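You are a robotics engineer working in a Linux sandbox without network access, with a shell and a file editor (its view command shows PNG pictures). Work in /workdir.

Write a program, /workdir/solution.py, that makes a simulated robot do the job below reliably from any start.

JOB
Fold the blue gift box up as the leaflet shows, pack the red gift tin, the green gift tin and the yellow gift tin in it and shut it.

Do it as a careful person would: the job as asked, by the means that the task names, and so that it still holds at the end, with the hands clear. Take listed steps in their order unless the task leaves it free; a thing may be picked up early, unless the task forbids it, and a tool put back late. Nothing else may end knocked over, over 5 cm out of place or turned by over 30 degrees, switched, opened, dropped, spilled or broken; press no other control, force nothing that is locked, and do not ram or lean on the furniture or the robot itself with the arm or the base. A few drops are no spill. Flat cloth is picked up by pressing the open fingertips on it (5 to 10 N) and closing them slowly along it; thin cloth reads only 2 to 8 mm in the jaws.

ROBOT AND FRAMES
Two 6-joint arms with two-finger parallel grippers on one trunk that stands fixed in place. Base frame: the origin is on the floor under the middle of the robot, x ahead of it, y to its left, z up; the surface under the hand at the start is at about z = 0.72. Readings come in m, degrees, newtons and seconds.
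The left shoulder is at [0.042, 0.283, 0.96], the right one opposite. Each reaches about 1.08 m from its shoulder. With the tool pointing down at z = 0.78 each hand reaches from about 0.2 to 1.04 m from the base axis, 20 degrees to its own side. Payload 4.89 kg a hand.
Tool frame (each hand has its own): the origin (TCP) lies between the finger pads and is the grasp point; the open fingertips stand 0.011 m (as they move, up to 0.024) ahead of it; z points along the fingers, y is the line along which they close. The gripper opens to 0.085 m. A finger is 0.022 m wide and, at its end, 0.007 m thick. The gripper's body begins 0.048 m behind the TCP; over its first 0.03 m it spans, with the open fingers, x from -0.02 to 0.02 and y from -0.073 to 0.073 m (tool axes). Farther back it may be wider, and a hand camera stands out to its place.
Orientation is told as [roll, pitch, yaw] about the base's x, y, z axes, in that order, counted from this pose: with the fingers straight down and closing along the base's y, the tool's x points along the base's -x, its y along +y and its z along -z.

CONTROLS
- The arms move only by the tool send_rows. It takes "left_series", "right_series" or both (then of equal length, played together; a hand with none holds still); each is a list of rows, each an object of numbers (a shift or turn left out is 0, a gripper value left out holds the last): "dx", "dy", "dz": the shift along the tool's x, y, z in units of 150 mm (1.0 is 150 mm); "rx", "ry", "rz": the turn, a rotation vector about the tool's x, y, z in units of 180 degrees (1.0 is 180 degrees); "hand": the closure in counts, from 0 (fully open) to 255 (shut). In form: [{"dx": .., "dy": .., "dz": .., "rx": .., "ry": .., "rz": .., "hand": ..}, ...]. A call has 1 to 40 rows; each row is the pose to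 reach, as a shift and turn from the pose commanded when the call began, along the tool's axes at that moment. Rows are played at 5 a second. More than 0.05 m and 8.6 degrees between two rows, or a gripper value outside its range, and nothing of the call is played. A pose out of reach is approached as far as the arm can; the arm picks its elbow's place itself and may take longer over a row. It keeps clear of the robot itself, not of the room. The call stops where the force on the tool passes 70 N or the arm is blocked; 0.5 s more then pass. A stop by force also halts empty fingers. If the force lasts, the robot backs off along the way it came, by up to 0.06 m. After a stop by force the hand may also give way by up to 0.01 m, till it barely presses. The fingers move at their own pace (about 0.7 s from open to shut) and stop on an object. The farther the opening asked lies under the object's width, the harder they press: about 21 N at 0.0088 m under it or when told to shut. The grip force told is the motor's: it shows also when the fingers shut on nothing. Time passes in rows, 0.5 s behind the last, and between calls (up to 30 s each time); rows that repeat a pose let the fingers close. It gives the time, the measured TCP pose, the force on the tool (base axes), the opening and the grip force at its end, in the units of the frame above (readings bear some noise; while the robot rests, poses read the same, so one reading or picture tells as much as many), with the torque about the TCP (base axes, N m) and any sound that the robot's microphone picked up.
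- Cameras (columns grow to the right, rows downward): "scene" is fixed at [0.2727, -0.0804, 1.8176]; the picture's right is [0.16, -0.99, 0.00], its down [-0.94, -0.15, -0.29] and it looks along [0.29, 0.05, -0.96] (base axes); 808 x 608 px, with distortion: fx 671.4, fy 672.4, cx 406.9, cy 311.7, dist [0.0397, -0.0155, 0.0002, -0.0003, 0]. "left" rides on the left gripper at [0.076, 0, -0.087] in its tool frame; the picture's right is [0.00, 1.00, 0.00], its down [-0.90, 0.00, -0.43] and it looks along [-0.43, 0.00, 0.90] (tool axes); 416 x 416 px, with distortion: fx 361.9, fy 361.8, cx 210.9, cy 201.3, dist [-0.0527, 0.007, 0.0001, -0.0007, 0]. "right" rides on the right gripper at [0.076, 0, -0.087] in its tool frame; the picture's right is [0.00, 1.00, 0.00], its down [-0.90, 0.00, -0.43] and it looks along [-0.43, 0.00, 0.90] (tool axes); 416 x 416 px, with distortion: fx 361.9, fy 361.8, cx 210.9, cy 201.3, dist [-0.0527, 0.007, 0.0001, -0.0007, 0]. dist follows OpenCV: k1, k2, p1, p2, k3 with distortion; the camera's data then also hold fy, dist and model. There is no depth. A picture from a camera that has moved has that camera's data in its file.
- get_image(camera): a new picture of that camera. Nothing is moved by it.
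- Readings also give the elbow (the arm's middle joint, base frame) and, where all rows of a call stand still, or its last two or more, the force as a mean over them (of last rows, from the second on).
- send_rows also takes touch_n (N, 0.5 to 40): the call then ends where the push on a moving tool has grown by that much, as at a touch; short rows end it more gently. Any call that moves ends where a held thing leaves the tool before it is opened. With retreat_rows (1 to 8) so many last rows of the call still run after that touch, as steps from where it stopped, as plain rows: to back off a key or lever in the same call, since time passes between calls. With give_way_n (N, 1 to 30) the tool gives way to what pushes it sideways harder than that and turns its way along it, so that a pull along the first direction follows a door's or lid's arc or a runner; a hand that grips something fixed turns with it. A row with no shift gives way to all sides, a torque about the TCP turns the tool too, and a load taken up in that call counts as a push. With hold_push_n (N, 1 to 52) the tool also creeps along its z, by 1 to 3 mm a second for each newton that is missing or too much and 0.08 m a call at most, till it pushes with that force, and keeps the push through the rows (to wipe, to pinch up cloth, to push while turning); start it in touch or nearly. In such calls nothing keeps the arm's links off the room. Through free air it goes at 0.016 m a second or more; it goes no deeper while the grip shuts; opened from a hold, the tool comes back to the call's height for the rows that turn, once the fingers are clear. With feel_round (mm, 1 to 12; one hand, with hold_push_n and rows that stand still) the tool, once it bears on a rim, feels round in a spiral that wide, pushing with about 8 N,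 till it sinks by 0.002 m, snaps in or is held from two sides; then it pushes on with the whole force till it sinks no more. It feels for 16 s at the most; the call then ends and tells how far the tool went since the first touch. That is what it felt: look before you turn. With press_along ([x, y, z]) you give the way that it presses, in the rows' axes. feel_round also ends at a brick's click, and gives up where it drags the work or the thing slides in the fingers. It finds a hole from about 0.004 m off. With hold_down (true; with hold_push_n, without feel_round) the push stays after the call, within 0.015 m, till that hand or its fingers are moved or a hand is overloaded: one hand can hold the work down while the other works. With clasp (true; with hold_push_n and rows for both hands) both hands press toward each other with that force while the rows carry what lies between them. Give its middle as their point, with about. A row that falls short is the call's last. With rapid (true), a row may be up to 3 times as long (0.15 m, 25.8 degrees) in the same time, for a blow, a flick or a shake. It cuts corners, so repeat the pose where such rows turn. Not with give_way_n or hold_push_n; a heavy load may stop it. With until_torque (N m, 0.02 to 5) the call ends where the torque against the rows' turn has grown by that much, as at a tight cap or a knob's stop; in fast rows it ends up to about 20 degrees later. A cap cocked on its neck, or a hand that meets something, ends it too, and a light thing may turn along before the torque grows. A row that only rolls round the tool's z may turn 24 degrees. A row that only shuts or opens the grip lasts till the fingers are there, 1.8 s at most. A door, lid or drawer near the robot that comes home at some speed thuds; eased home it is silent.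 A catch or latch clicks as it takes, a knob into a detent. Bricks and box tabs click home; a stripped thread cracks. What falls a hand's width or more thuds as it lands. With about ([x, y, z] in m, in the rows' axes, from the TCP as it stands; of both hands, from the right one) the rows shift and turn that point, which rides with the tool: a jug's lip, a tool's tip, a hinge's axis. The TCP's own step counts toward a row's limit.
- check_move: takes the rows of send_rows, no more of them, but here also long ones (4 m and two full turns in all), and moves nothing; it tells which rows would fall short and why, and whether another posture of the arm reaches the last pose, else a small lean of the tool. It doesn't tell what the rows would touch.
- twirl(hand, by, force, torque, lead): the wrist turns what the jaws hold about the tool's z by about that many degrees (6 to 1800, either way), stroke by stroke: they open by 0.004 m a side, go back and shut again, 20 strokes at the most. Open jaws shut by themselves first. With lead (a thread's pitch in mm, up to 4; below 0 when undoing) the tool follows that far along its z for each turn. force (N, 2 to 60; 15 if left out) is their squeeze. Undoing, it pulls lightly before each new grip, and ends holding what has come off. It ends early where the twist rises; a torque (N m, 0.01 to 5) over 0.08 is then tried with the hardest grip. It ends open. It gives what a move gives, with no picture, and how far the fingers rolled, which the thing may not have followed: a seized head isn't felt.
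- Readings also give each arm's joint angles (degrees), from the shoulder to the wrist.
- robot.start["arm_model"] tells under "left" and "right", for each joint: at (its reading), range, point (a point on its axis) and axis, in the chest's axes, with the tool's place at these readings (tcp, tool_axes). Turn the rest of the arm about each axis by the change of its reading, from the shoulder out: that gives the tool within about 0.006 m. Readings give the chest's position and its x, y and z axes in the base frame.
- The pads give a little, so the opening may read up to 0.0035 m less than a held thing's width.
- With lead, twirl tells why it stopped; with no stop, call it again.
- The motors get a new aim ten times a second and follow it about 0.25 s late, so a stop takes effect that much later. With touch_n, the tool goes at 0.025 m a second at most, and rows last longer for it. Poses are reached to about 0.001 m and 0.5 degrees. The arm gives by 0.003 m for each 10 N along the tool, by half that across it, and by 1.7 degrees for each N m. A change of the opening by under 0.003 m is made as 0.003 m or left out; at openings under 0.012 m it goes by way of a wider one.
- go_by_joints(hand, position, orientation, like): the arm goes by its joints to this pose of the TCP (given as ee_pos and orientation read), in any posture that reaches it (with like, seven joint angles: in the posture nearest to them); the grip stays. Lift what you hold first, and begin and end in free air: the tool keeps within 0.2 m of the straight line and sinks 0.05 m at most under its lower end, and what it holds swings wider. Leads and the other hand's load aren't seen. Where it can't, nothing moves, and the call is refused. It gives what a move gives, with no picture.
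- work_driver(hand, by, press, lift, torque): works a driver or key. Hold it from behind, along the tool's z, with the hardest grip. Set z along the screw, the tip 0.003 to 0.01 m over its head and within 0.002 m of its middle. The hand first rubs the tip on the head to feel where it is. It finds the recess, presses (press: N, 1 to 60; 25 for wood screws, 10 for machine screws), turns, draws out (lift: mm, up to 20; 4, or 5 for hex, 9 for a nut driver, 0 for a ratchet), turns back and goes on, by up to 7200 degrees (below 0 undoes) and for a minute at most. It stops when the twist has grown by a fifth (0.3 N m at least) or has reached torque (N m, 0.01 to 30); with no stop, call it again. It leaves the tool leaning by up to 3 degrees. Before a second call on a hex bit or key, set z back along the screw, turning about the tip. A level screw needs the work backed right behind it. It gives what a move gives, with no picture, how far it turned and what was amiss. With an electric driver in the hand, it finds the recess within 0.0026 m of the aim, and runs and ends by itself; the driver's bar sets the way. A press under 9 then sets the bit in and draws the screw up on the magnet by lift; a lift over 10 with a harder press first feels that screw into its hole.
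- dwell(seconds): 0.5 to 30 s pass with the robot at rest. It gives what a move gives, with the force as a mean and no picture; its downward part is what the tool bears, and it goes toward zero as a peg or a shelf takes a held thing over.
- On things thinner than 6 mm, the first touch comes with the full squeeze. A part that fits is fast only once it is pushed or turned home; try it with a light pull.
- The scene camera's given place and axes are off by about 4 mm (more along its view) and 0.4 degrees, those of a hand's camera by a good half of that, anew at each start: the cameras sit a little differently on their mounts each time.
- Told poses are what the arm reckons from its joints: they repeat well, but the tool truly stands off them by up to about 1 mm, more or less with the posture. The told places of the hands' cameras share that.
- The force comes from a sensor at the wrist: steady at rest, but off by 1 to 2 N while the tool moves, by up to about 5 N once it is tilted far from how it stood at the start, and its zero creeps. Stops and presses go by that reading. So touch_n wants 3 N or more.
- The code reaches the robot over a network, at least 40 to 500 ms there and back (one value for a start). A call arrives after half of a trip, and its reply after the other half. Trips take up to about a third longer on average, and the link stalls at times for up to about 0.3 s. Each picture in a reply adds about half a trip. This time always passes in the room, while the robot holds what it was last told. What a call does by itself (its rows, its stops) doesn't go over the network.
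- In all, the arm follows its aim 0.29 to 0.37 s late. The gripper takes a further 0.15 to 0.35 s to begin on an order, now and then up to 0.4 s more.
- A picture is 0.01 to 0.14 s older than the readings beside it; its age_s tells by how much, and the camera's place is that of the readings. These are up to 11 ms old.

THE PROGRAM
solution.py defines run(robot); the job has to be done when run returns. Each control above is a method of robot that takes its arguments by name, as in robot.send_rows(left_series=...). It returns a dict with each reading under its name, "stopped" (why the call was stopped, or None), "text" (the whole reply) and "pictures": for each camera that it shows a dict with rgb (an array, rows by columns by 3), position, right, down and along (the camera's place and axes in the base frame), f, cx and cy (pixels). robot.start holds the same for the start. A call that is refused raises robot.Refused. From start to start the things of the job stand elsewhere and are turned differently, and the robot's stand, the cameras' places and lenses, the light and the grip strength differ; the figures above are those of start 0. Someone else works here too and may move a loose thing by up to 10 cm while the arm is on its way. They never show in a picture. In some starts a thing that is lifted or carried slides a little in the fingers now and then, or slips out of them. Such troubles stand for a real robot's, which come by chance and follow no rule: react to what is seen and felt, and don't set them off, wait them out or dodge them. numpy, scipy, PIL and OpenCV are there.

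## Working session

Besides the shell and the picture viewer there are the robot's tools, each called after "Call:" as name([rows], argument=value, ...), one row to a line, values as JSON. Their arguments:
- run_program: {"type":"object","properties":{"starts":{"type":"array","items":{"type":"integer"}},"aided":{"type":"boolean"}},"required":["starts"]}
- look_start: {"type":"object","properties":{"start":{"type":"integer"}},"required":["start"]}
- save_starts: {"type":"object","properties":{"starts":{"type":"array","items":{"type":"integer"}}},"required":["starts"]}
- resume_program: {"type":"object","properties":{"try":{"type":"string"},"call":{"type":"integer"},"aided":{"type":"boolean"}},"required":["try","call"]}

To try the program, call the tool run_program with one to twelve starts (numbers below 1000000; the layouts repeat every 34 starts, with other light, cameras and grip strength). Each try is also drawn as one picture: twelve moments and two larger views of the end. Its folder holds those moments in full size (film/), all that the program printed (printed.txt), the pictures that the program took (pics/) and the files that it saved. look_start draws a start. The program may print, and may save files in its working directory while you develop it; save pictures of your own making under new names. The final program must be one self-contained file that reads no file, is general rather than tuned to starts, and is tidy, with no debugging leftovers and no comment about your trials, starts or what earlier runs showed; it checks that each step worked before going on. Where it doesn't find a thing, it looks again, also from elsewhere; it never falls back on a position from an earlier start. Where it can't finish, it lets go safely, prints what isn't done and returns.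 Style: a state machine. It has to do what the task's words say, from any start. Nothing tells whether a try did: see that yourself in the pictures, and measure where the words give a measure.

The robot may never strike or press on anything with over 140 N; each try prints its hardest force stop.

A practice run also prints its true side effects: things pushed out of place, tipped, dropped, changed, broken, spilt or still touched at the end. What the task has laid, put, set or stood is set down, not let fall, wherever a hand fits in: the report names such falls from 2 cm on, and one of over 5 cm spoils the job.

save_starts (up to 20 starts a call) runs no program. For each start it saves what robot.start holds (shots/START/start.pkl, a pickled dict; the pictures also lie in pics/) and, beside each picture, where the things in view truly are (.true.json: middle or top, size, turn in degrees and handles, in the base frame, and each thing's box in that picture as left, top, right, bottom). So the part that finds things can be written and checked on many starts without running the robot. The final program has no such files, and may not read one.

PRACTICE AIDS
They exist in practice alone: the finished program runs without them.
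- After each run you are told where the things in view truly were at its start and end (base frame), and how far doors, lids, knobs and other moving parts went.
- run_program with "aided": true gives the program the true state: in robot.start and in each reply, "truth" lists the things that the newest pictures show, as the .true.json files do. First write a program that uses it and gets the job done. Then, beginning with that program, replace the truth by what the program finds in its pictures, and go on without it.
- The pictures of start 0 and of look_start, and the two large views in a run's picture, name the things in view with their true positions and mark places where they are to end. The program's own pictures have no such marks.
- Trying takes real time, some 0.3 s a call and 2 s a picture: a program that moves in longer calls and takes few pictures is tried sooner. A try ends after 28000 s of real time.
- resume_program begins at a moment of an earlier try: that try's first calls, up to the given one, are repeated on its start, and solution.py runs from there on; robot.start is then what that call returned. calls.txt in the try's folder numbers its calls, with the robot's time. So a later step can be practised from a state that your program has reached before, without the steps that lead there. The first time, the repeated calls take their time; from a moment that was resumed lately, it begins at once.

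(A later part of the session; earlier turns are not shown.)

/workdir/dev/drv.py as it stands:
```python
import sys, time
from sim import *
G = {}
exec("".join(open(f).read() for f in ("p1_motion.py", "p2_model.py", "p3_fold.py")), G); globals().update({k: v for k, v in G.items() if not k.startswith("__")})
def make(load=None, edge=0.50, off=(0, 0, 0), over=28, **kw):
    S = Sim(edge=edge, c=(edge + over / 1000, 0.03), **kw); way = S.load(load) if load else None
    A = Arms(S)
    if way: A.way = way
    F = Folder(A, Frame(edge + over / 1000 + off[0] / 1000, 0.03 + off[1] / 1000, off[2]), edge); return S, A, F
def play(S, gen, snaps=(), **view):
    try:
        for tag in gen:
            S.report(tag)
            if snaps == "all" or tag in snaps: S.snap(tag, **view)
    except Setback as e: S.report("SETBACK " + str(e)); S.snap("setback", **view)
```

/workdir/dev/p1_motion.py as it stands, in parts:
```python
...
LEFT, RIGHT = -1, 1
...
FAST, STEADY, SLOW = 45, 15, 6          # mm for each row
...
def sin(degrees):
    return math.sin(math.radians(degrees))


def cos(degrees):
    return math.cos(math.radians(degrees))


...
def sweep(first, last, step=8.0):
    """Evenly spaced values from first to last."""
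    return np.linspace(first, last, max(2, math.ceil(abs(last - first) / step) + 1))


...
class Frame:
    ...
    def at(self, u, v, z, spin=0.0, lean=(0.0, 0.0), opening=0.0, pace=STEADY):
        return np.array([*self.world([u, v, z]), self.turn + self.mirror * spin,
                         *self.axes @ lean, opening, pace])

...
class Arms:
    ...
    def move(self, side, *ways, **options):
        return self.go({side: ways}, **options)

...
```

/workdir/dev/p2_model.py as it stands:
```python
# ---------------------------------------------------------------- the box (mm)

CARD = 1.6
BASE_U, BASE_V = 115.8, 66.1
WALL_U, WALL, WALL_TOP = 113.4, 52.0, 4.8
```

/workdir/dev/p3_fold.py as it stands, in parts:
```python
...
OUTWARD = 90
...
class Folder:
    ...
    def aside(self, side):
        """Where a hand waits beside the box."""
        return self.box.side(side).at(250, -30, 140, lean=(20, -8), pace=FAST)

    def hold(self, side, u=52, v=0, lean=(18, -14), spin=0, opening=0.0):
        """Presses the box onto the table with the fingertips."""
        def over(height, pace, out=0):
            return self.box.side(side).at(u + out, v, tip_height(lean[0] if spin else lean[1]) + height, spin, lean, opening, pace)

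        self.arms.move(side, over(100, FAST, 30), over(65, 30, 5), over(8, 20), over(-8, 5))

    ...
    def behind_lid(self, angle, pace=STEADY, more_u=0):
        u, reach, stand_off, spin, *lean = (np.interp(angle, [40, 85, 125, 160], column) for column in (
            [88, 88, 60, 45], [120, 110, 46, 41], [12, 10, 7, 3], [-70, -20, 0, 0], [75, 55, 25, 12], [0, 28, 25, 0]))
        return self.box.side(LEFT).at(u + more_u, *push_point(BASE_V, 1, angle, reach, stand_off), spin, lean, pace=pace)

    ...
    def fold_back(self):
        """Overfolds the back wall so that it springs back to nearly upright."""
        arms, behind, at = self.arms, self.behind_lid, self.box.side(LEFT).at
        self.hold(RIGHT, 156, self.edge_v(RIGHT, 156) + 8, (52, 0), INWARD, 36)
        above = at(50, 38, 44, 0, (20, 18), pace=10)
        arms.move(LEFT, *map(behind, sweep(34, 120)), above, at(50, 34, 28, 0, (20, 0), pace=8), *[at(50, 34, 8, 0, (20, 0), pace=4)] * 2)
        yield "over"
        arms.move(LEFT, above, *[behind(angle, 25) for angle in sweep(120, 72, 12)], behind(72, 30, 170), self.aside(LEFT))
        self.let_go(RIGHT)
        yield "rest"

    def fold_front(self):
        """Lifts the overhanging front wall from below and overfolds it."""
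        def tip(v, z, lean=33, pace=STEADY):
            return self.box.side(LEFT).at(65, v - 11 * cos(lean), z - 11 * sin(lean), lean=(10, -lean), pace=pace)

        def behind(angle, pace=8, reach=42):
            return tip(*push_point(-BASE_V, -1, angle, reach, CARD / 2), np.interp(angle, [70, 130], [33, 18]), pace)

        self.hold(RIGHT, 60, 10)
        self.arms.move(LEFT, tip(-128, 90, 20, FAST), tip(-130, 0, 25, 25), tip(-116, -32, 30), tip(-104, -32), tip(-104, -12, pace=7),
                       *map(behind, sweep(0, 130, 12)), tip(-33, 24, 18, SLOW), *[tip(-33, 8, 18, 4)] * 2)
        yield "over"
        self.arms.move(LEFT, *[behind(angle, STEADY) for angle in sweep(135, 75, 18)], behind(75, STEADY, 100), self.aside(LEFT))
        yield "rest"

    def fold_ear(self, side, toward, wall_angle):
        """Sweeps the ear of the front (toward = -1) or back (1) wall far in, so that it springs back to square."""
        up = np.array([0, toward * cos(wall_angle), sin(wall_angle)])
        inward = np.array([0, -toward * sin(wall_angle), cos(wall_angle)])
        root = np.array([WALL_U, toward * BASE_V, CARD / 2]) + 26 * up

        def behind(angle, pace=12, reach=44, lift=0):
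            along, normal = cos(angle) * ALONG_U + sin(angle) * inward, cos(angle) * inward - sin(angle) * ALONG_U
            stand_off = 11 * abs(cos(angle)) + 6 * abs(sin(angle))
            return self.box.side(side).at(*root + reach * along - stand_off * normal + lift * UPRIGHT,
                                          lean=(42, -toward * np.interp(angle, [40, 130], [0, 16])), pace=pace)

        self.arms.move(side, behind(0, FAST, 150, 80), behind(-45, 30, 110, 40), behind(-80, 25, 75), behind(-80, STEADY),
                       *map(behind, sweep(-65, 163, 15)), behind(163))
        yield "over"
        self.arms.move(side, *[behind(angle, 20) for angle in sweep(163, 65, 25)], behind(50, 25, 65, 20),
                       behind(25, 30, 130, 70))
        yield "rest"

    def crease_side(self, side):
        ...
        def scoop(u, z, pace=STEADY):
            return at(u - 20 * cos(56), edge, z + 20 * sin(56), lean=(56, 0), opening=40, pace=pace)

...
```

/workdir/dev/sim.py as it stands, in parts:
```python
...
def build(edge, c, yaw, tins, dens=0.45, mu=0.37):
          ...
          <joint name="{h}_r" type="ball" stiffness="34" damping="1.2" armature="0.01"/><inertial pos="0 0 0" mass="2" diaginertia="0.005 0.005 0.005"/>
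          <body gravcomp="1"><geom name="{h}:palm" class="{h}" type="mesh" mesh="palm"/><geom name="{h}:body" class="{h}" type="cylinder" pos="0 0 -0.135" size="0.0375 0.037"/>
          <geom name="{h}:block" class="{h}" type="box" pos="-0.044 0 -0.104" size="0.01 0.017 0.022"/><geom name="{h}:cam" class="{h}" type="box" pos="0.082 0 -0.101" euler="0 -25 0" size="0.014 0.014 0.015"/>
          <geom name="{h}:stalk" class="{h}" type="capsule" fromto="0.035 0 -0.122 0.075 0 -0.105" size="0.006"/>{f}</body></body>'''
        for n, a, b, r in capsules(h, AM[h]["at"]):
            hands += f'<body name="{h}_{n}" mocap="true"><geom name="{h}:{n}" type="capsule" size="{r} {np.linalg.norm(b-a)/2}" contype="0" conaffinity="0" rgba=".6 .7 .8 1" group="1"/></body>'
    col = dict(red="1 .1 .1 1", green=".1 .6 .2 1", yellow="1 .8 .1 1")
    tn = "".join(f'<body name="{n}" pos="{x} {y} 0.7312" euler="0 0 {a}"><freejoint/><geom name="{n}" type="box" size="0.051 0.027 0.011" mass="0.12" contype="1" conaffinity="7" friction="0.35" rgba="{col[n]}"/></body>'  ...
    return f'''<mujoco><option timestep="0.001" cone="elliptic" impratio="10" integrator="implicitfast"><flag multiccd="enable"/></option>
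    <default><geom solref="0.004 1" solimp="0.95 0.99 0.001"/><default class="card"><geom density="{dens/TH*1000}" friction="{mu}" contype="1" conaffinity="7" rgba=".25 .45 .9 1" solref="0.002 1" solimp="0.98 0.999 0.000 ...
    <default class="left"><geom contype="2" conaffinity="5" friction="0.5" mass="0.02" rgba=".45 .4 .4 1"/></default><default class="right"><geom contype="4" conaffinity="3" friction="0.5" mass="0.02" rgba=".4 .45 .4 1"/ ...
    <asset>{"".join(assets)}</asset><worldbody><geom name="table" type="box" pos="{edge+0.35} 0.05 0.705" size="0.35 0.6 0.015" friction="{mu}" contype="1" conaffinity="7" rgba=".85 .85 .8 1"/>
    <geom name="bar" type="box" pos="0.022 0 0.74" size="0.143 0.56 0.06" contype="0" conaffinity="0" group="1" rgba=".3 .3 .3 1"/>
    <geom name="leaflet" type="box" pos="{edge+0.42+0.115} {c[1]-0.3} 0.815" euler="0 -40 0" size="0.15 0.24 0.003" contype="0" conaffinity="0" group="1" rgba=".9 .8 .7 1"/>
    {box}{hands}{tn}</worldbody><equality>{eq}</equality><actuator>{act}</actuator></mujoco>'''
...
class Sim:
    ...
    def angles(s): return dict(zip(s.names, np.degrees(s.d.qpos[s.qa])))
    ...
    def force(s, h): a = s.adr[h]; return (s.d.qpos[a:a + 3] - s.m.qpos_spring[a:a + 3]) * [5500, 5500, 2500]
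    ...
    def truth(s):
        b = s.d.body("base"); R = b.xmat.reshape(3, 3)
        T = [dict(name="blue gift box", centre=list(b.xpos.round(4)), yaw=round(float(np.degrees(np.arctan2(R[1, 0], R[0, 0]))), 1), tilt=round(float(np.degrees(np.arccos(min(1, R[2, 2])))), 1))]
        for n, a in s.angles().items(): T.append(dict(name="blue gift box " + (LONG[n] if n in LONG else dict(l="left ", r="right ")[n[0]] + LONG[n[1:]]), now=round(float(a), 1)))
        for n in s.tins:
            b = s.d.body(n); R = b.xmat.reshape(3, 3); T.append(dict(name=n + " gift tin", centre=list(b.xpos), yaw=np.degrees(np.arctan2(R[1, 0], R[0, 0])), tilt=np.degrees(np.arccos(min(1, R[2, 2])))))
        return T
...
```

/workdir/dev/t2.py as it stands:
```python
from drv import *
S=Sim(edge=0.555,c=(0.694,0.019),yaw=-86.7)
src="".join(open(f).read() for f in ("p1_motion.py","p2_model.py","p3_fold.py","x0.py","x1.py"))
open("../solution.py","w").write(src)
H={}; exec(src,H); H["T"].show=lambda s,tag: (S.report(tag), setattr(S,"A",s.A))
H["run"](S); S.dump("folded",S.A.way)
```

```bash
cd /workdir/dev; python - <<'EOF'
s=open("p3_fold.py").read()
s=s.replace("np.interp(angle, [40, 85, 125, 160], column) for column in (\n            [88, 88, 60, 45], [120, 110, 46, 41], [12, 10, 7, 3], [-70, -20, 0, 0], [75, 55, 25, 12], [0, 28, 25, 0]))",
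 "np.interp(angle, [40, 88, 125], column) for column in (\n            [88, 88, 20], [120, 110, 95], [12, 10, 7], [-70, -20, 0], [75, 55, 25], [0, 28, 22]))")
s=s.replace("above = at(50, 38, 44, 0, (20, 18), pace=10)","above = at(0, 36, 44, 0, (20, 15), pace=STEADY)")
s=s.replace("*map(behind, sweep(34, 120)), above, at(50, 34, 28, 0, (20, 0), pace=8), *[at(50, 34, 8, 0, (20, 0), pace=4)] * 2)","*map(behind, sweep(34, 130)), above, at(0, 34, 28, 0, (20, 0), pace=8), *[at(0, 34, 8, 0, (20, 0), pace=4)] * 2)")
s=s.replace("arms.move(LEFT, above, *[behind(angle, 25) for angle in sweep(120, 72, 12)]","arms.move(LEFT, at(0, 30, 28, 0, (20, 5), pace=10), *[behind(angle, 25) for angle in sweep(138, 72, 12)]")
s=s.replace("def hold(self, side, u=52, v=0, lean=(18, -14)","def hold(self, side, u=50, v=6, lean=(24, -16)")
s=s.replace("self.hold(RIGHT, 60, 10)","self.hold(RIGHT, 50, 12)")
open("p3_fold.py","w").write(s)
EOF
python t2.py 2>&1 | cut -c1-260
```

```text
[slid 8s] x=578 yaw=-90 lock= | l:pad>low=19.3 r:pad>row=15.6
[raise:rocked 19s] bw=-3 lid=-2 x=575 tilt=30 | 
[raise:92 26s] bw=89 lid=7 llw=12 x=578 tilt=0 | l:linkp>llw=1.0 l:couplerp>llw=1.8 l:back>llw=1.0 l:back>lid=0.9 l:pad>lid=0.9
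[raise:rest 33s] bw=44 lid=0 llw=14 x=576 | l:pad>lid=0.8 l:back>lid=0.7 l:couplerp>llw=1.7 l:back>llw=0.2
[back over 46s] bw=165 lid=3 lbe=-90 rbe=-90 llw=12 rwt=1 x=568 yaw=-87 | l:couplerp>llw=1.0 r:pad>row=19.6 l:back>llw=0.7 l:back>lid=1.0 l:pad>lid=2.5 l:pad>bw=20.8
[back rest 57s] bw=85 lid=0 lbe=-44 rbe=-44 llw=11 rwt=0 x=560 yaw=-84 | l:pad>bw=3.5 r:pad>row=19.3 l:pad>lid=3.1
[front:over 71s] fw=162 bw=83 lid=-1 lfe=-81 rfe=-89 x=561 tilt=2 | r:pad>base=31.2 l:pad>fw=20.5 l:couplerp>lfe=0.7
   near {'room': (22, 'left:w2', 'bar', 62.8)}
[front:rest 74s] fw=83 bw=86 lid=0 lfe=-39 rfe=-43 tilt=0 | l:pad>fw=4.1
[lfe:over 82s] fw=82 lfe=161 | l:back>lfe=0.4 l:pad>lfe=0.8
[lfe:rest 85s] lfe=84 | l:pad>lfe=0.8
[lbe:over 93s] fw=83 lid=-3 lfe=83 lbe=163 llw=9 | l:back>lbe=0.3 l:pad>lbe=0.8 l:block>llw=0.3
[lbe:rest 96s] lid=-1 lbe=85 llw=11 | l:pad>lbe=0.8 l:block>llw=0.3
[rfe:rest 113s] bw=85 lid=1 lfe=82 rfe=75 lbe=84 x=560 yaw=-85 tilt=15 | l:couplerp>lfe=0.7 r:back>rfe=0.7 r:pad>rfe=0.9
   near {'arm-card': (14, 'right:w3', 'rlw', 110.0)}
[rbe:rest 124s] bw=86 rfe=74 lbe=82 rbe=86 rlw=62 x=561 y=1 yaw=-84 | r:elbown>rbe=0.2 r:pad>rbe=0.9 r:pad>row=3.0 r:couplerp>rlw=9.5 l:couplerp>lbe=0.3 r:palm>rlw=1.1
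   near {'arm-card': (16, 'left:w3', 'llw', 119.2)}
[crease:fork 131s] fw=84 bw=84 lid=0 lfe=76 rfe=77 lbe=83 rbe=85 row=32 rwt=1 x=558 y=0 yaw=-86 tilt=4 | r:couplern>table=13.3 r:pad>riw=43.9 l:couplerp>lfe=2.7
   near {'table': (0, 'right:couplern', 'table', 125.6)}
[crease:twist 134s] bw=85 lid=-1 lfe=80 rfe=75 rbe=88 rlw=64 row=11 rwt=66 riw=50 tilt=7 | l:couplerp>lfe=3.4 r:pad>riw=46.0 r:block>rlw=2.5 r:back>rbe=0.4
   near {'arm-card': (11, 'right:w3', 'rlw', 133.1)}
[crease:raise 138s] fw=85 bw=83 lid=-2 lfe=78 rfe=86 lbe=84 rbe=86 rlw=103 row=69 rwt=34 riw=22 x=559 y=1 tilt=5 | l:couplerp>lfe=3.1 r:pad>riw=44.4
[crease:rest 142s] fw=83 bw=80 lid=-4 tf=1 lfe=83 rfe=76 lbe=82 rbe=85 llw=12 rlw=58 row=32 rwt=33 riw=23 x=558 tilt=15 | l:couplerp>lfe=4.6 r:pad>riw=46.1 r:block>rlw=5.0 l:couplerp>lbe=0.6
[up 147s] fw=81 bw=83 lid=-2 tf=0 rfe=88 lbe=83 rbe=88 llw=11 rlw=67 row=84 rwt=-6 riw=9 yaw=-85 | r:elbowp>rlw=0.5 r:pad>row=4.8
[level 149s] fw=82 bw=84 lid=0 rfe=89 rbe=89 rlw=60 row=86 rwt=-16 riw=10 tilt=12 | r:pad>row=3.7 r:linkp>riw=9.2
[level2 150s] bw=81 lid=-1 lfe=82 rfe=88 rbe=88 rlw=68 rwt=-12 riw=13 tilt=14 | r:pad>row=3.0 r:linkp>riw=0.6 r:palm>rlw=0.4 r:palm>riw=1.7
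[level3 151s] bw=79 lid=-3 rlw=84 rwt=-6 riw=19 | r:palm>rlw=1.2 r:pad>row=1.7 r:palm>riw=3.0 r:linkp>riw=0.8
[down 152s] bw=78 lid=-4 rlw=133 row=85 rwt=3 riw=42 | l:couplerp>lbe=0.5 r:palm>rlw=1.4 r:pad>row=4.7 r:palm>riw=8.6 r:linkp>riw=3.5 r:block>rlw=2.6 r:pad>rwt=5.8
   near {'arm-card': (15, 'right:w3', 'rlw', 151.2)}
[pinch 154s] rfe=86 rbe=86 rlw=104 row=70 rwt=18 riw=37 x=557 y=2 yaw=-86 tilt=10 | r:block>rlw=1.3 r:pad>rwt=23.9 r:palm>riw=25.7 r:linkp>riw=28.5 r:pad>riw=4.1 r:pad>row=4.3
   near {'arm-card': (17, 'right:w3', 'rlw', 153.5)}
[free 157s] fw=81 bw=84 lid=-1 tf=1 rfe=77 lbe=82 rlw=66 row=42 rwt=6 riw=18 x=556 tilt=15 | r:block>rlw=2.1 r:pad>row=4.5 r:pad>rwt=20.7 r:palm>riw=23.3 r:linkp>riw=18.1 r:pad>riw=3.7 l:couplerp>lbe=0.3
   near {'arm-card': (16, 'right:w3', 'rlw', 155.0)}
[swapped 163s] fw=83 bw=83 tf=0 rfe=78 lbe=83 rbe=85 rlw=65 row=37 rwt=5 x=551 yaw=-84 tilt=7 | l:couplerp>lfe=0.1 r:couplern>rfe=4.3 r:block>rlw=0.2
[crease:twist 173s] fw=84 bw=84 lid=0 rfe=77 lbe=84 rlw=67 low=15 row=33 lwt=23 liw=91 x=549 y=1 tilt=3 | r:couplern>rfe=9.3 r:block>rlw=0.2 l:pad>liw=64.8
   near {'table': (0, 'left:couplerp', 'table', 164.9)}
[crease:rest 180s] fw=83 lfe=84 rfe=76 lbe=85 rlw=68 low=33 lwt=9 liw=45 y=0 tilt=2 | r:couplern>rfe=7.1 l:pad>liw=61.3
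[up 185s] lfe=89 lbe=89 low=87 row=35 lwt=8 liw=44 | r:couplern>rfe=4.3 l:pad>low=1.7 l:pad>lwt=0.2
[level 187s] lfe=90 lbe=90 low=91 lwt=24 liw=55 tilt=3 | r:couplern>rfe=3.4 l:pad>low=1.4 l:pad>liw=1.6
[level2 188s] rfe=77 lbe=89 low=90 row=36 lwt=37 liw=57 | r:couplern>rfe=2.2 l:pad>liw=1.6
[level3 189s] lfe=91 lwt=48 | r:couplern>rfe=1.7 l:pad>liw=1.6
[down 190s] fw=82 lfe=90 rlw=67 low=89 row=37 lwt=63 liw=71 tilt=4 | r:couplern>rfe=1.4 l:pad>liw=1.6 r:block>rlw=0.1 l:pad>low=0.9
[pinch 193s] fw=85 bw=85 tf=1 lfe=89 rfe=80 rlw=66 row=34 lwt=90 liw=91 riw=17 tilt=3 lock=l | r:couplern>rfe=1.7 r:block>rlw=0.2 l:pad>low=23.6 l:pad>liw=24.3
[free 195s] tf=0 rlw=67 low=90 row=35 liw=90 | r:couplern>rfe=2.8
[end 198s] rfe=82 row=42 x=548 y=-1 tilt=0 | r:couplern>rfe=1.7
```

```bash
cd /workdir/dev; sed -i 's/impratio="10" integrator/impratio="10" noslip_iterations="4" integrator/' sim.py; time python t2.py 2>&1 | cut -c1-220
```

```text
[slid 8s] x=577 yaw=-90 lock= | l:pad>low=22.0 r:pad>row=19.8
[raise:rocked 19s] fw=-1 bw=-2 lid=-1 x=575 tilt=30 | 
[raise:92 26s] bw=90 lid=6 llw=13 row=1 x=578 tilt=0 | l:linkp>llw=1.0 l:couplerp>llw=1.9 l:back>llw=0.7 l:back>lid=0.9 l:pad>lid=1.1
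[raise:rest 33s] bw=43 lid=1 rbe=1 llw=14 x=576 | l:pad>lid=1.8 l:back>lid=0.7 l:back>llw=0.1 l:couplerp>llw=1.3
[back over 46s] fw=2 bw=147 lid=4 tf=-2 lfe=1 lbe=-8 rbe=-7 row=0 lwt=2 rwt=2 liw=2 x=569 yaw=-87 | l:couplerp>llw=0.9 r:pad>row=21.0 l:back>llw=0.7 l:back>lid=1.0 l:pad>lid=2.7 l:pad>bw=36.3
[back rest 57s] fw=-1 bw=73 lid=1 tf=0 lfe=0 lbe=-1 rbe=-1 llw=12 lwt=0 rwt=1 liw=0 x=557 y=1 yaw=-83 | l:pad>bw=22.2 r:pad>row=20.3 l:pad>lid=2.8
[front:over 71s] fw=146 bw=76 lid=2 lfe=-6 rfe=-6 lbe=-2 rbe=-2 llw=11 rlw=1 lwt=1 rwt=2 liw=1 y=2 yaw=-84 tilt=15 | r:pad>base=31.6 l:pad>fw=21.3
   near {'room': (20, 'left:w2', 'bar', 62.8)}
[front:rest 74s] fw=76 bw=73 lid=-1 lfe=0 rfe=0 x=558 tilt=0 | l:pad>fw=7.9
[lfe:over 82s] fw=74 bw=74 lfe=155 | l:back>lfe=0.5 l:pad>lfe=0.9
   joints left [[-23, 2, 120, 135, 46, -21], [4, 34, 154, 187, 65, 10]]
[lfe:rest 85s] lfe=81 | l:pad>lfe=0.7
[lbe:over 93s] lbe=155 llw=13 rwt=1 | l:couplern>llw=0.3 l:back>lbe=0.5 l:pad>lbe=0.6
[lbe:rest 96s] lbe=81 | l:pad>lbe=0.4
[rfe:rest 113s] bw=75 lid=1 lfe=77 rfe=72 lbe=78 rbe=-1 lwt=0 x=556 y=1 tilt=16 | l:couplerp>lfe=0.7 r:pad>rfe=0.7 r:back>rfe=0.6
[rbe:rest 124s] bw=70 lbe=77 rbe=84 rlw=16 y=2 | r:pad>row=3.5 r:pad>rbe=1.0 r:block>rlw=7.9 l:couplerp>lbe=0.8
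[crease:fork 131s] fw=75 bw=73 lid=-1 lfe=73 rbe=85 low=1 row=32 x=554 yaw=-85 tilt=6 | l:couplerp>lbe=1.2 r:couplern>table=20.1 r:pad>riw=46.6 l:couplerp>lfe=1.0
   near {'table': (0, 'right:couplern', 'table', 125.8)}
[crease:twist 134s] fw=76 bw=82 lid=0 lfe=77 rbe=92 row=12 rwt=60 riw=55 x=555 tilt=10 | l:couplerp>lfe=1.6 r:pad>riw=44.0 r:back>rbe=3.3
[crease:raise 138s] fw=75 bw=77 lfe=73 rfe=83 rbe=85 row=70 rwt=32 riw=23 x=556 tilt=6 | l:couplerp>lfe=1.7 r:back>rbe=2.4 r:pad>riw=43.5
[crease:rest 142s] fw=74 bw=75 lid=-1 lfe=80 rfe=73 rlw=13 low=0 row=34 rwt=31 riw=26 x=555 tilt=16 | l:couplerp>lfe=1.4 r:pad>riw=43.8
[up 147s] fw=72 bw=76 rfe=88 rbe=88 row=85 rwt=30 | r:pad>row=1.9
[level 149s] fw=77 bw=77 lid=1 lfe=79 rfe=98 rbe=96 row=91 rwt=36 riw=49 | r:pad>row=1.8 r:pad>riw=3.0
[level2 150s] fw=79 bw=79 rfe=90 rbe=90 row=88 rwt=41 riw=63 tilt=15 | r:pad>riw=3.4
[level3 150s] lid=2 tf=-1 lfe=80 rfe=89 rbe=89 rwt=38 riw=77 | r:pad>riw=2.8
   near {'arm-card': (19, 'right:w3', 'rlw', 149.9)}
[down 152s] low=1 row=89 rwt=29 riw=105 | r:pad>riw=8.0
   near {'arm-card': (18, 'right:w3', 'rlw', 151.0)}
[pinch 154s] fw=80 lid=1 tf=-2 lfe=70 llw=14 rlw=14 low=2 lwt=1 rwt=22 riw=119 x=553 y=-5 yaw=-87 tilt=6 | r:pad>riw=38.1 r:pad>row=9.0 l:couplerp>lfe=2.7
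   near {'arm-card': (19, 'right:w3', 'tf', 151.9)}
[free 157s] fw=75 lfe=77 rfe=73 rbe=85 llw=13 rlw=15 low=1 row=45 rwt=31 riw=62 x=552 tilt=16 | l:couplerp>lfe=1.5 r:pad>row=0.9 r:pad>riw=37.1 l:couplerp>lbe=0.5
   near {'arm-card': (19, 'right:w3', 'tf', 155.2)}
[swapped 163s] fw=79 bw=76 lid=-1 rfe=81 low=0 row=20 rwt=40 riw=89 x=547 y=-4 yaw=-84 tilt=6 | l:couplerp>lbe=0.3 l:couplerp>lfe=0.6 r:couplern>riw=8.9 r:couplern>rfe=1.2
[crease:twist 173s] fw=77 bw=73 lfe=78 rfe=73 rlw=14 low=13 row=16 lwt=34 rwt=39 liw=81 riw=85 x=546 y=-5 yaw=-83 tilt=2 | r:couplern>rfe=1.9 r:couplern>riw=1.9 l:pad>liw=75.3
   near {'table': (0, 'left:couplerp', 'table', 164.9)}
[crease:rest 180s] bw=74 lfe=81 lbe=81 llw=14 low=33 row=15 lwt=16 rwt=40 liw=40 riw=84 | l:pad>liw=46.3 r:couplern>riw=1.9 r:couplern>rfe=0.8
   near {'arms': (36, 'left:couplern', 'right:couplerp', 175.5)}
[up 185s] bw=75 lfe=88 lbe=88 low=87 | r:couplern>rfe=0.8 r:couplern>riw=1.6 l:pad>low=1.8
[level 187s] fw=76 bw=77 lfe=94 lbe=94 low=92 lwt=24 rwt=39 liw=52 | r:couplern>rfe=0.5 l:pad>low=1.6 r:couplern>riw=1.8 l:pad>liw=2.0
[level2 188s] fw=77 lid=1 lwt=25 liw=66 tilt=3 | l:pad>liw=2.6 r:couplern>riw=1.5
[level3 189s] lid=2 lfe=93 lbe=93 rlw=15 lwt=20 liw=82 riw=83 tilt=4 | l:pad>liw=4.2 r:couplern>riw=1.4
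[down 190s] bw=78 lfe=91 lbe=91 rbe=83 low=91 lwt=12 liw=100 riw=79 x=547 y=-4 tilt=10 | l:pad>liw=29.3 r:couplern>riw=1.5
[pinch 193s] fw=76 bw=79 lid=3 lfe=89 lbe=90 rbe=75 rlw=16 low=90 row=12 lwt=10 liw=107 riw=78 x=548 y=-2 yaw=-84 tilt=16 | l:pad>liw=58.1 r:couplern>riw=1.6 r:couplern>rbe=2.0 l:pad>low=5.7
[free 195s] bw=74 lid=0 lfe=81 rfe=68 lbe=80 rbe=81 low=45 row=25 lwt=16 rwt=27 liw=56 riw=59 y=-3 yaw=-83 tilt=0 | r:couplern>rbe=1.4 l:pad>liw=60.1 r:couplern>riw=1.6 r:couplern>rfe=1.2
[end 198s] rwt=28 y=-4 | r:couplern>rfe=0.6
real	0m31.765s
user	0m31.847s
sys	0m0.087s
```

```bash
cd /workdir/dev; sed -i 's/ noslip_iterations="4"//' sim.py; cat > t4.py <<'EOF'
from drv import *
S,A,F=make(edge=0.555,over=20,angles=dict(bw=46))
A.move(LEFT,F.behind_lid(34,30,100)); A.move(LEFT,F.behind_lid(34)); A.move(RIGHT,F.aside(RIGHT))
last=[0]
def w(s):
    if s.d.time-last[0]>0.55:
        last[0]=s.d.time; b=s.truth()[0]; print(f"{s.d.time:.1f} bw={s.angles()['bw']:.0f} x={b['centre'][0]*1000:.1f} yaw={b['yaw']} FL={s.force('left').round(1)} FR={s.force('right').round(1)}")
S.watch=w
play(S,F.fold_back())
EOF
python t4.py
```

```text
7.0 bw=44 x=570.6 yaw=-91.9 FL=[ 0.   0.1 -0.1] FR=[-1.4 -3.3  1.5]
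7.6 bw=44 x=570.6 yaw=-91.9 FL=[ 0.   0.1 -0.1] FR=[-1.4 -3.4  1.6]
8.2 bw=44 x=570.6 yaw=-91.9 FL=[ 0.   0.1 -0.1] FR=[-1.4 -3.5  1.7]
8.8 bw=44 x=570.6 yaw=-91.9 FL=[ 0.   0.1 -0.1] FR=[-1.4 -3.6  1.8]
9.4 bw=44 x=570.6 yaw=-91.9 FL=[ 0.   0.1 -0.1] FR=[-1.4 -3.8  1.9]
10.0 bw=44 x=570.6 yaw=-91.9 FL=[ 0.   0.1 -0.1] FR=[ 0.  -1.4 11. ]
10.6 bw=44 x=570.6 yaw=-91.9 FL=[ 0.1  0.1 -0.1] FR=[0.  0.  2.3]
11.2 bw=44 x=570.6 yaw=-91.9 FL=[ 0.1  0.  -0. ] FR=[-0.1 -0.6 19.5]
11.9 bw=44 x=570.6 yaw=-91.9 FL=[ 0.1  0.1 -0.1] FR=[-0.1 -0.4 19.4]
12.5 bw=49 x=570.4 yaw=-91.8 FL=[ 5.   0.3 -4.1] FR=[-0.1 -0.4 19.4]
13.1 bw=54 x=570.0 yaw=-91.6 FL=[ 5.6  0.5 -3.9] FR=[-0.2 -0.3 19.4]
13.7 bw=63 x=568.9 yaw=-91.2 FL=[ 6.6  0.5 -2.6] FR=[-0.8 -0.1 19.4]
14.3 bw=75 x=567.7 yaw=-90.8 FL=[ 6.8  0.2 -1.7] FR=[-0.5  0.2 19.3]
14.9 bw=88 x=567.2 yaw=-90.6 FL=[7.4 7.4 0.1] FR=[-0.5  0.2 19.3]
15.5 bw=100 x=566.9 yaw=-90.5 FL=[6.9 7.5 1.2] FR=[-0.4  0.1 19.3]
16.1 bw=111 x=566.8 yaw=-90.4 FL=[5.7 7.7 2.5] FR=[-0.4  0.  19.3]
16.7 bw=124 x=566.7 yaw=-90.4 FL=[-4.6  4.8  5.5] FR=[-0.3 -0.  19.3]
17.3 bw=126 x=566.7 yaw=-90.4 FL=[-4.3  5.   6.2] FR=[-0.3 -0.1 19.3]
17.9 bw=141 x=566.7 yaw=-90.4 FL=[2.9 0.2 8. ] FR=[-0.3 -0.1 19.3]
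18.5 bw=147 x=566.7 yaw=-90.4 FL=[ 0.   0.3 24.4] FR=[-0.3 -0.1 19.3]
19.1 bw=165 x=566.7 yaw=-90.4 FL=[-1.8  0.1 12.4] FR=[-0.2 -0.1 19.3]
[over 20s] bw=165 lid=1 lbe=-90 rbe=-90 rlw=-2 rwt=1 x=567 y=17 yaw=-90 lock= | l:elbowp>llw=1.0 r:pad>row=19.8 l:back>llw=1.1 l:pad>llw=1.1 l:pad>lid=2.2 l:pad>bw=19.3 r:back>rbe=1.4 r:pad>rlw=0.4
19.8 bw=158 x=565.4 yaw=-90.0 FL=[ 4.2  0.3 -2.8] FR=[-0.5  0.1 19.3]
20.4 bw=134 x=562.8 yaw=-89.1 FL=[ 7.5 -6.3 -7.3] FR=[-1.6  0.8 19.3]
21.0 bw=114 x=562.5 yaw=-88.9 FL=[-6.  -8.6 -2.7] FR=[-1.4  0.6 19.3]
21.6 bw=97 x=562.2 yaw=-88.8 FL=[ -7.1 -10.1  -2. ] FR=[-1.   0.6 19.3]
22.2 bw=86 x=562.0 yaw=-88.7 FL=[-8.8 -5.5  0.3] FR=[-0.8  0.5 19.3]
22.8 bw=86 x=562.0 yaw=-88.7 FL=[-8.2 -0.5  1.6] FR=[-0.6  0.4 19.3]
23.4 bw=86 x=562.0 yaw=-88.7 FL=[  0.  -24.1   0. ] FR=[-0.5  0.3 19.3]
24.0 bw=86 x=562.1 yaw=-88.7 FL=[  0.  -24.1   0. ] FR=[-0.4  0.2 19.3]
24.6 bw=86 x=562.1 yaw=-88.7 FL=[14.2  1.8 -3.2] FR=[-0.3  0.2 19.3]
25.2 bw=86 x=562.1 yaw=-88.7 FL=[14.3  2.1 -2.9] FR=[-0.2  0.1 19.3]
25.8 bw=86 x=562.1 yaw=-88.7 FL=[14.4  2.3 -2.6] FR=[-0.2  0.1 19.3]
26.5 bw=86 x=562.1 yaw=-88.7 FL=[ 0.  0. -0.] FR=[-0.1  0.5  7.1]
27.1 bw=86 x=562.0 yaw=-88.7 FL=[ 0. -0.  0.] FR=[ -0.    0.  -16.1]
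27.7 bw=86 x=562.0 yaw=-88.7 FL=[ 0. -0.  0.] FR=[ 1.4  5.8 -2.3]
28.3 bw=86 x=562.0 yaw=-88.7 FL=[ 0. -0.  0.] FR=[ 1.4  5.6 -2.3]
28.9 bw=85 x=562.0 yaw=-88.7 FL=[ 0. -0.  0.] FR=[ 1.4  5.5 -2.2]
29.5 bw=85 x=562.0 yaw=-88.7 FL=[ 0. -0.  0.] FR=[ 1.4  5.3 -2.1]
30.1 bw=85 x=562.0 yaw=-88.7 FL=[ 0. -0.  0.] FR=[ 1.4  5.3 -1.9]
[rest 31s] bw=85 lid=0 lbe=-44 rbe=-45 rlw=0 rwt=0 x=562 yaw=-89 | l:pad>bw=3.7 r:pad>row=19.4 l:pad>lid=2.1
```

```bash
cd /workdir/dev; sed -i 's/impratio="10"/impratio="150"/' sim.py; time python t2.py 2>&1 | cut -c1-220
```

```text
[slid 8s] x=577 yaw=-90 lock= | l:pad>low=16.2 r:pad>row=20.3
[raise:rocked 19s] bw=-3 lid=-2 x=574 tilt=30 | 
[raise:92 26s] bw=90 lid=7 llw=12 x=578 tilt=0 | l:linkp>llw=1.0 l:couplerp>llw=1.7 l:back>llw=1.0 l:back>lid=0.9 l:pad>lid=1.4
[raise:rest 33s] bw=44 lid=0 llw=14 x=576 | l:pad>lid=0.8 l:back>lid=0.5 l:back>llw=0.1 l:couplerp>llw=1.4
[back over 46s] bw=166 lid=2 lbe=-90 rbe=-90 llw=11 rlw=-1 rwt=1 x=574 yaw=-89 | l:couplerp>llw=1.0 r:pad>row=19.6 l:elbowp>llw=0.3 l:back>llw=0.6 l:back>lid=1.0 l:pad>lid=3.6 l:pad>bw=42.3
[back rest 57s] bw=86 lid=0 lbe=-44 rbe=-44 rlw=0 rwt=0 x=571 yaw=-88 | l:pad>bw=4.1 r:pad>row=19.5 l:pad>lid=2.3
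[front:over 71s] fw=148 lfe=-14 rfe=-14 tilt=4 | l:pad>fw=31.6
   near {'room': (32, 'left:w2', 'bar', 62.8)}
[front:rest 74s] fw=76 lid=-1 lfe=-2 rfe=-2 tilt=0 | l:pad>fw=10.1
[lfe:over 82s] fw=75 lid=0 lfe=156 | l:pad>lfe=0.6 l:back>lfe=0.4
[lfe:rest 85s] lfe=81 | l:pad>lfe=0.6
[lbe:over 93s] lid=-3 lfe=80 lbe=163 llw=9 | l:back>lbe=0.7 l:pad>lbe=1.0 l:block>llw=0.6
[lbe:rest 96s] lid=-1 lbe=85 llw=11 | l:pad>lbe=0.5 l:block>llw=0.3
[rfe:rest 113s] fw=82 lid=0 lfe=67 rfe=83 lbe=84 | l:couplerp>lfe=5.2 r:back>rfe=0.4 r:pad>rfe=0.6
[rbe:rest 124s] bw=85 lfe=66 rfe=82 rbe=85 | l:couplerp>lfe=3.0 r:back>rbe=0.5 r:pad>rbe=0.7
[crease:fork 131s] rbe=84 row=34 | l:couplerp>lfe=2.3 r:pad>riw=45.3
   near {'table': (0, 'right:couplern', 'table', 125.6)}
[crease:twist 134s] lfe=65 rfe=84 row=14 rwt=46 riw=68 | l:couplerp>lfe=2.0 r:pad>riw=48.0 r:back>rfe=5.3
[crease:raise 138s] lfe=66 rfe=86 rbe=87 row=70 rwt=25 riw=31 | l:couplerp>lfe=1.6 r:back>rfe=3.4 r:pad>riw=58.5
[crease:rest 142s] lfe=65 rfe=83 rbe=85 row=33 rwt=23 riw=32 | l:couplerp>lfe=1.6 r:pad>riw=55.1
[up 147s] rfe=89 rbe=89 row=87 rwt=22 | l:couplerp>lfe=1.5 r:pad>row=1.7
[level 149s] rfe=91 rbe=90 row=91 rwt=38 riw=42 | l:couplerp>lfe=1.4 r:pad>row=1.2 r:pad>riw=1.7
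[level2 150s] rfe=92 rbe=89 row=90 rwt=52 riw=43 | l:couplerp>lfe=1.3 r:pad>riw=1.7
[level3 150s] rfe=93 rbe=90 row=91 rwt=57 riw=50 | l:couplerp>lfe=1.1 r:pad>riw=1.7
[down 152s] rfe=90 rbe=89 row=89 rwt=60 riw=76 | l:couplerp>lfe=1.1 r:pad>riw=1.7 r:pad>row=1.3
[pinch 154s] fw=85 bw=87 lfe=67 rfe=89 row=90 rwt=90 riw=90 lock=r | l:couplerp>lfe=1.0 r:pad>row=20.0 r:pad>riw=20.5
[free 157s] bw=86 | l:couplerp>lfe=1.1
[swapped 163s] fw=86 lfe=79 rfe=90 rbe=90 row=91 rwt=93 riw=87 x=570 y=2 tilt=2 | l:couplerp>lfe=0.5 r:couplern>rwt=40.5 r:couplern>riw=2.1
[crease:twist 173s] fw=87 lfe=91 rfe=89 rbe=89 low=18 row=89 lwt=54 rwt=94 liw=55 riw=88 x=581 y=0 yaw=-93 tilt=1 | r:couplern>rwt=40.8 r:couplern>riw=2.8 l:pad>liw=47.2 l:back>lfe=8.1
   near {'table': (0, 'left:couplerp', 'table', 164.9), 'arms': (37, 'left:w3', 'right:w3', 172.4)}
[crease:rest 180s] fw=86 lid=-2 lfe=81 lbe=85 llw=10 low=31 lwt=30 rwt=93 liw=27 x=539 y=1 yaw=-73 tilt=2 | l:back>lfe=7.4 l:pad>liw=45.8 r:couplern>rwt=39.4 r:couplern>riw=4.5
   near {'arms': (35, 'left:w3', 'right:w3', 175.7)}
[up 186s] fw=85 bw=85 lid=0 lfe=87 lbe=87 llw=11 low=72 rwt=92 riw=89 x=537 y=-1 yaw=-71 tilt=5 | l:palm>llw=0.4 r:couplern>rwt=24.8 r:couplern>riw=5.1 l:pad>low=3.0
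[level 188s] lfe=84 lbe=85 low=49 lwt=26 liw=87 x=538 y=-5 tilt=4 | l:pad>low=19.9 l:pad>liw=15.7 r:couplern>rwt=24.8 r:couplern>riw=4.5 l:pad>lwt=2.5
[level2 188s] lfe=86 lbe=86 low=55 lwt=19 liw=97 | l:pad>low=16.1 l:pad>lwt=6.4 l:pad>liw=21.2 r:couplern>rwt=20.2 r:couplern>riw=3.4
[level3 189s] fw=86 bw=86 lfe=96 lbe=96 low=63 lwt=18 liw=98 riw=90 | l:pad>low=13.5 l:pad>lwt=5.8 l:pad>liw=24.9 r:couplern>rwt=19.6 r:couplern>riw=3.0
[down 191s] fw=90 bw=90 lfe=112 lbe=112 low=74 lwt=13 liw=102 riw=89 x=539 y=-6 yaw=-72 tilt=2 | l:pad>low=12.2 l:pad>lwt=10.3 l:pad>liw=24.9 r:couplern>rwt=27.4 r:couplern>riw=4.9
[pinch 193s] fw=89 bw=89 lfe=87 lbe=88 low=62 lwt=25 rwt=93 liw=91 riw=88 x=541 tilt=5 | l:pad>low=5.0 l:pad>lwt=10.7 l:pad>liw=32.7 r:couplern>rwt=40.4 r:couplern>riw=6.7
[free 196s] fw=85 bw=88 lfe=81 lbe=85 low=38 lwt=23 rwt=92 liw=53 riw=89 x=538 y=-8 yaw=-70 tilt=2 | l:pad>lwt=18.3 l:pad>liw=26.2 r:couplern>rwt=45.6 r:couplern>riw=4.0
[end 198s] bw=85 lid=-1 rfe=90 rlw=-1 low=35 lwt=22 rwt=90 liw=52 riw=90 x=152 y=54 yaw=173 tilt=78 | r:couplern>rwt=16.5 r:couplern>riw=1.4
real	0m45.676s
user	0m45.826s
sys	0m0.044s
```

```bash
cd /workdir/dev; python - <<'EOF'
s=open("p3_fold.py").read()
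s=s.replace("def hold(self, side, u=50, v=6, lean=(24, -16), spin=0,","def hold(self, side, u=52, v=3, lean=(22, -7), spin=OUTWARD,")
s=s.replace("self.hold(RIGHT, 50, 12)","self.hold(RIGHT, 55, 12, (14, -16), 0)")
s=s.replace("tip(-33, 24, 18, SLOW), *[tip(-33, 8, 18, 4)] * 2)","tip(-18, 40, 8, SLOW), *[tip(-10, 13, 8, 4)] * 2)")
s=s.replace("self.arms.move(LEFT, *[behind(angle, STEADY) for angle in sweep(135, 75, 18)]","self.arms.move(LEFT, tip(-18, 40, 8, 10), *[behind(angle, STEADY) for angle in sweep(130, 75, 18)]")
s=s.replace("sweep(-65, 163, 15)), behind(163))","sweep(-65, 152, 15)), behind(152))").replace("sweep(163, 65, 25)","sweep(152, 65, 25)")
s=s.replace("lean=(42, -toward * np.interp(angle, [40, 130], [0, 16]))","lean=(42, np.interp(angle, [30, 120], [0, -toward * 16 - 6]))")
s=s.replace("return at(u - 20 * cos(56), edge, z + 20 * sin(56), lean=(56, 0), opening=40, pace=pace)","return at(u - 20 * cos(56), edge, z + 20 * sin(56), lean=(56, -8), opening=40, pace=pace)")
open("p3_fold.py","w").write(s)
EOF
time python t2.py 2>&1 | cut -c1-220 | tail -n +6
```

```text
[back rest 57s] bw=86 lid=0 lbe=-44 rbe=-44 rlw=0 rwt=0 x=571 yaw=-88 | l:pad>bw=4.1 r:pad>row=19.5 l:pad>lid=2.3
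[front:over 72s] fw=164 bw=85 lfe=-90 rfe=-90 tilt=1 | l:pad>fw=43.6
   near {'room': (32, 'left:w2', 'bar', 62.8)}
[front:rest 76s] fw=85 bw=86 lid=-1 lfe=-43 rfe=-43 tilt=0 | l:pad>fw=5.9
   near {'arms': (37, 'left:couplern', 'right:couplerp', 72.2)}
[lfe:over 84s] fw=84 lid=0 lfe=151 | l:back>lfe=0.7 l:pad>lfe=0.9
[lfe:rest 87s] lfe=79 | l:pad>lfe=0.4
[lbe:over 95s] lfe=78 rfe=-44 lbe=151 | l:back>lbe=0.7 l:pad>lbe=0.7
[lbe:rest 98s] lfe=77 lbe=78 | l:pad>lbe=0.6
[rfe:rest 117s] rfe=79 lbe=77 | r:back>rfe=0.6 r:pad>rfe=0.8
[rbe:rest 128s] bw=85 rfe=78 rbe=78 | r:back>rbe=0.7 r:pad>rbe=0.7
[crease:fork 135s] rfe=79 rbe=79 row=34 rwt=1 | r:pad>riw=42.5
   near {'table': (10, 'right:couplern', 'table', 129.4)}
[crease:twist 138s] fw=86 rfe=80 rbe=78 row=13 rwt=48 riw=67 | r:pad>riw=50.2 r:back>rfe=2.9
   near {'arms': (39, 'left:w3', 'right:w3', 137.5)}
[crease:raise 141s] fw=83 bw=84 rfe=86 rbe=86 row=70 rwt=25 riw=31 | r:back>rfe=1.9 r:pad>riw=61.8
   near {'arms': (36, 'left:w3', 'right:w3', 140.8)}
[crease:rest 145s] fw=84 bw=85 rfe=79 rbe=78 row=33 rwt=23 | r:pad>riw=51.8
   near {'arms': (37, 'left:w3', 'right:w3', 141.5)}
[up 151s] fw=83 bw=84 rfe=89 rbe=89 row=87 rwt=22 | r:pad>row=1.8
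[level 152s] fw=84 rfe=90 rbe=90 row=90 rwt=39 riw=41 | r:pad>row=1.2 r:pad>riw=1.6
[level2 153s] rfe=89 rbe=89 rwt=53 riw=42 | r:pad>riw=1.7
[level3 154s] fw=85 bw=85 rwt=64 | r:pad>riw=1.6
[down 156s] row=89 rwt=85 riw=50 | r:pad>riw=1.9 r:pad>row=0.8
[pinch 158s] fw=86 bw=86 lid=-1 row=90 rwt=90 riw=90 y=1 lock=r | r:pad>row=20.0 r:pad>riw=20.6
[free 161s] fw=85 lid=0 y=0 | 
[swapped 169s]  | 
[crease:twist 180s] fw=86 bw=85 lfe=80 lbe=78 low=13 lwt=47 liw=68 | l:pad>liw=60.9 l:back>lfe=4.1
   near {'table': (15, 'left:couplerp', 'table', 172.3), 'arms': (39, 'left:w3', 'right:w3', 179.2)}
[crease:rest 187s] fw=85 lfe=79 lbe=79 low=33 lwt=23 liw=32 | l:back>lfe=2.3 l:pad>liw=53.6
   near {'arms': (37, 'left:w3', 'right:w3', 182.5)}
[up 192s] lfe=89 lbe=89 low=87 lwt=22 liw=31 | l:pad>low=1.7
[level 194s] lfe=90 lbe=90 low=90 lwt=38 liw=42 | l:pad>low=2.6 l:pad>liw=1.6
[level2 195s] lfe=89 lbe=89 lwt=53 | l:pad>liw=1.7
[level3 196s] lfe=90 lbe=90 low=91 lwt=64 | l:pad>liw=1.6
[down 197s] lfe=89 lbe=89 low=88 lwt=89 liw=46 | l:pad>liw=1.5
[pinch 200s] fw=86 bw=86 lid=-1 low=89 lwt=90 liw=90 lock=lr | l:pad>low=19.9 l:pad>liw=20.6
[free 202s] low=90 | 
[end 206s] lid=0 | 
real	0m39.506s
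user	0m39.557s
sys	0m0.077s
```

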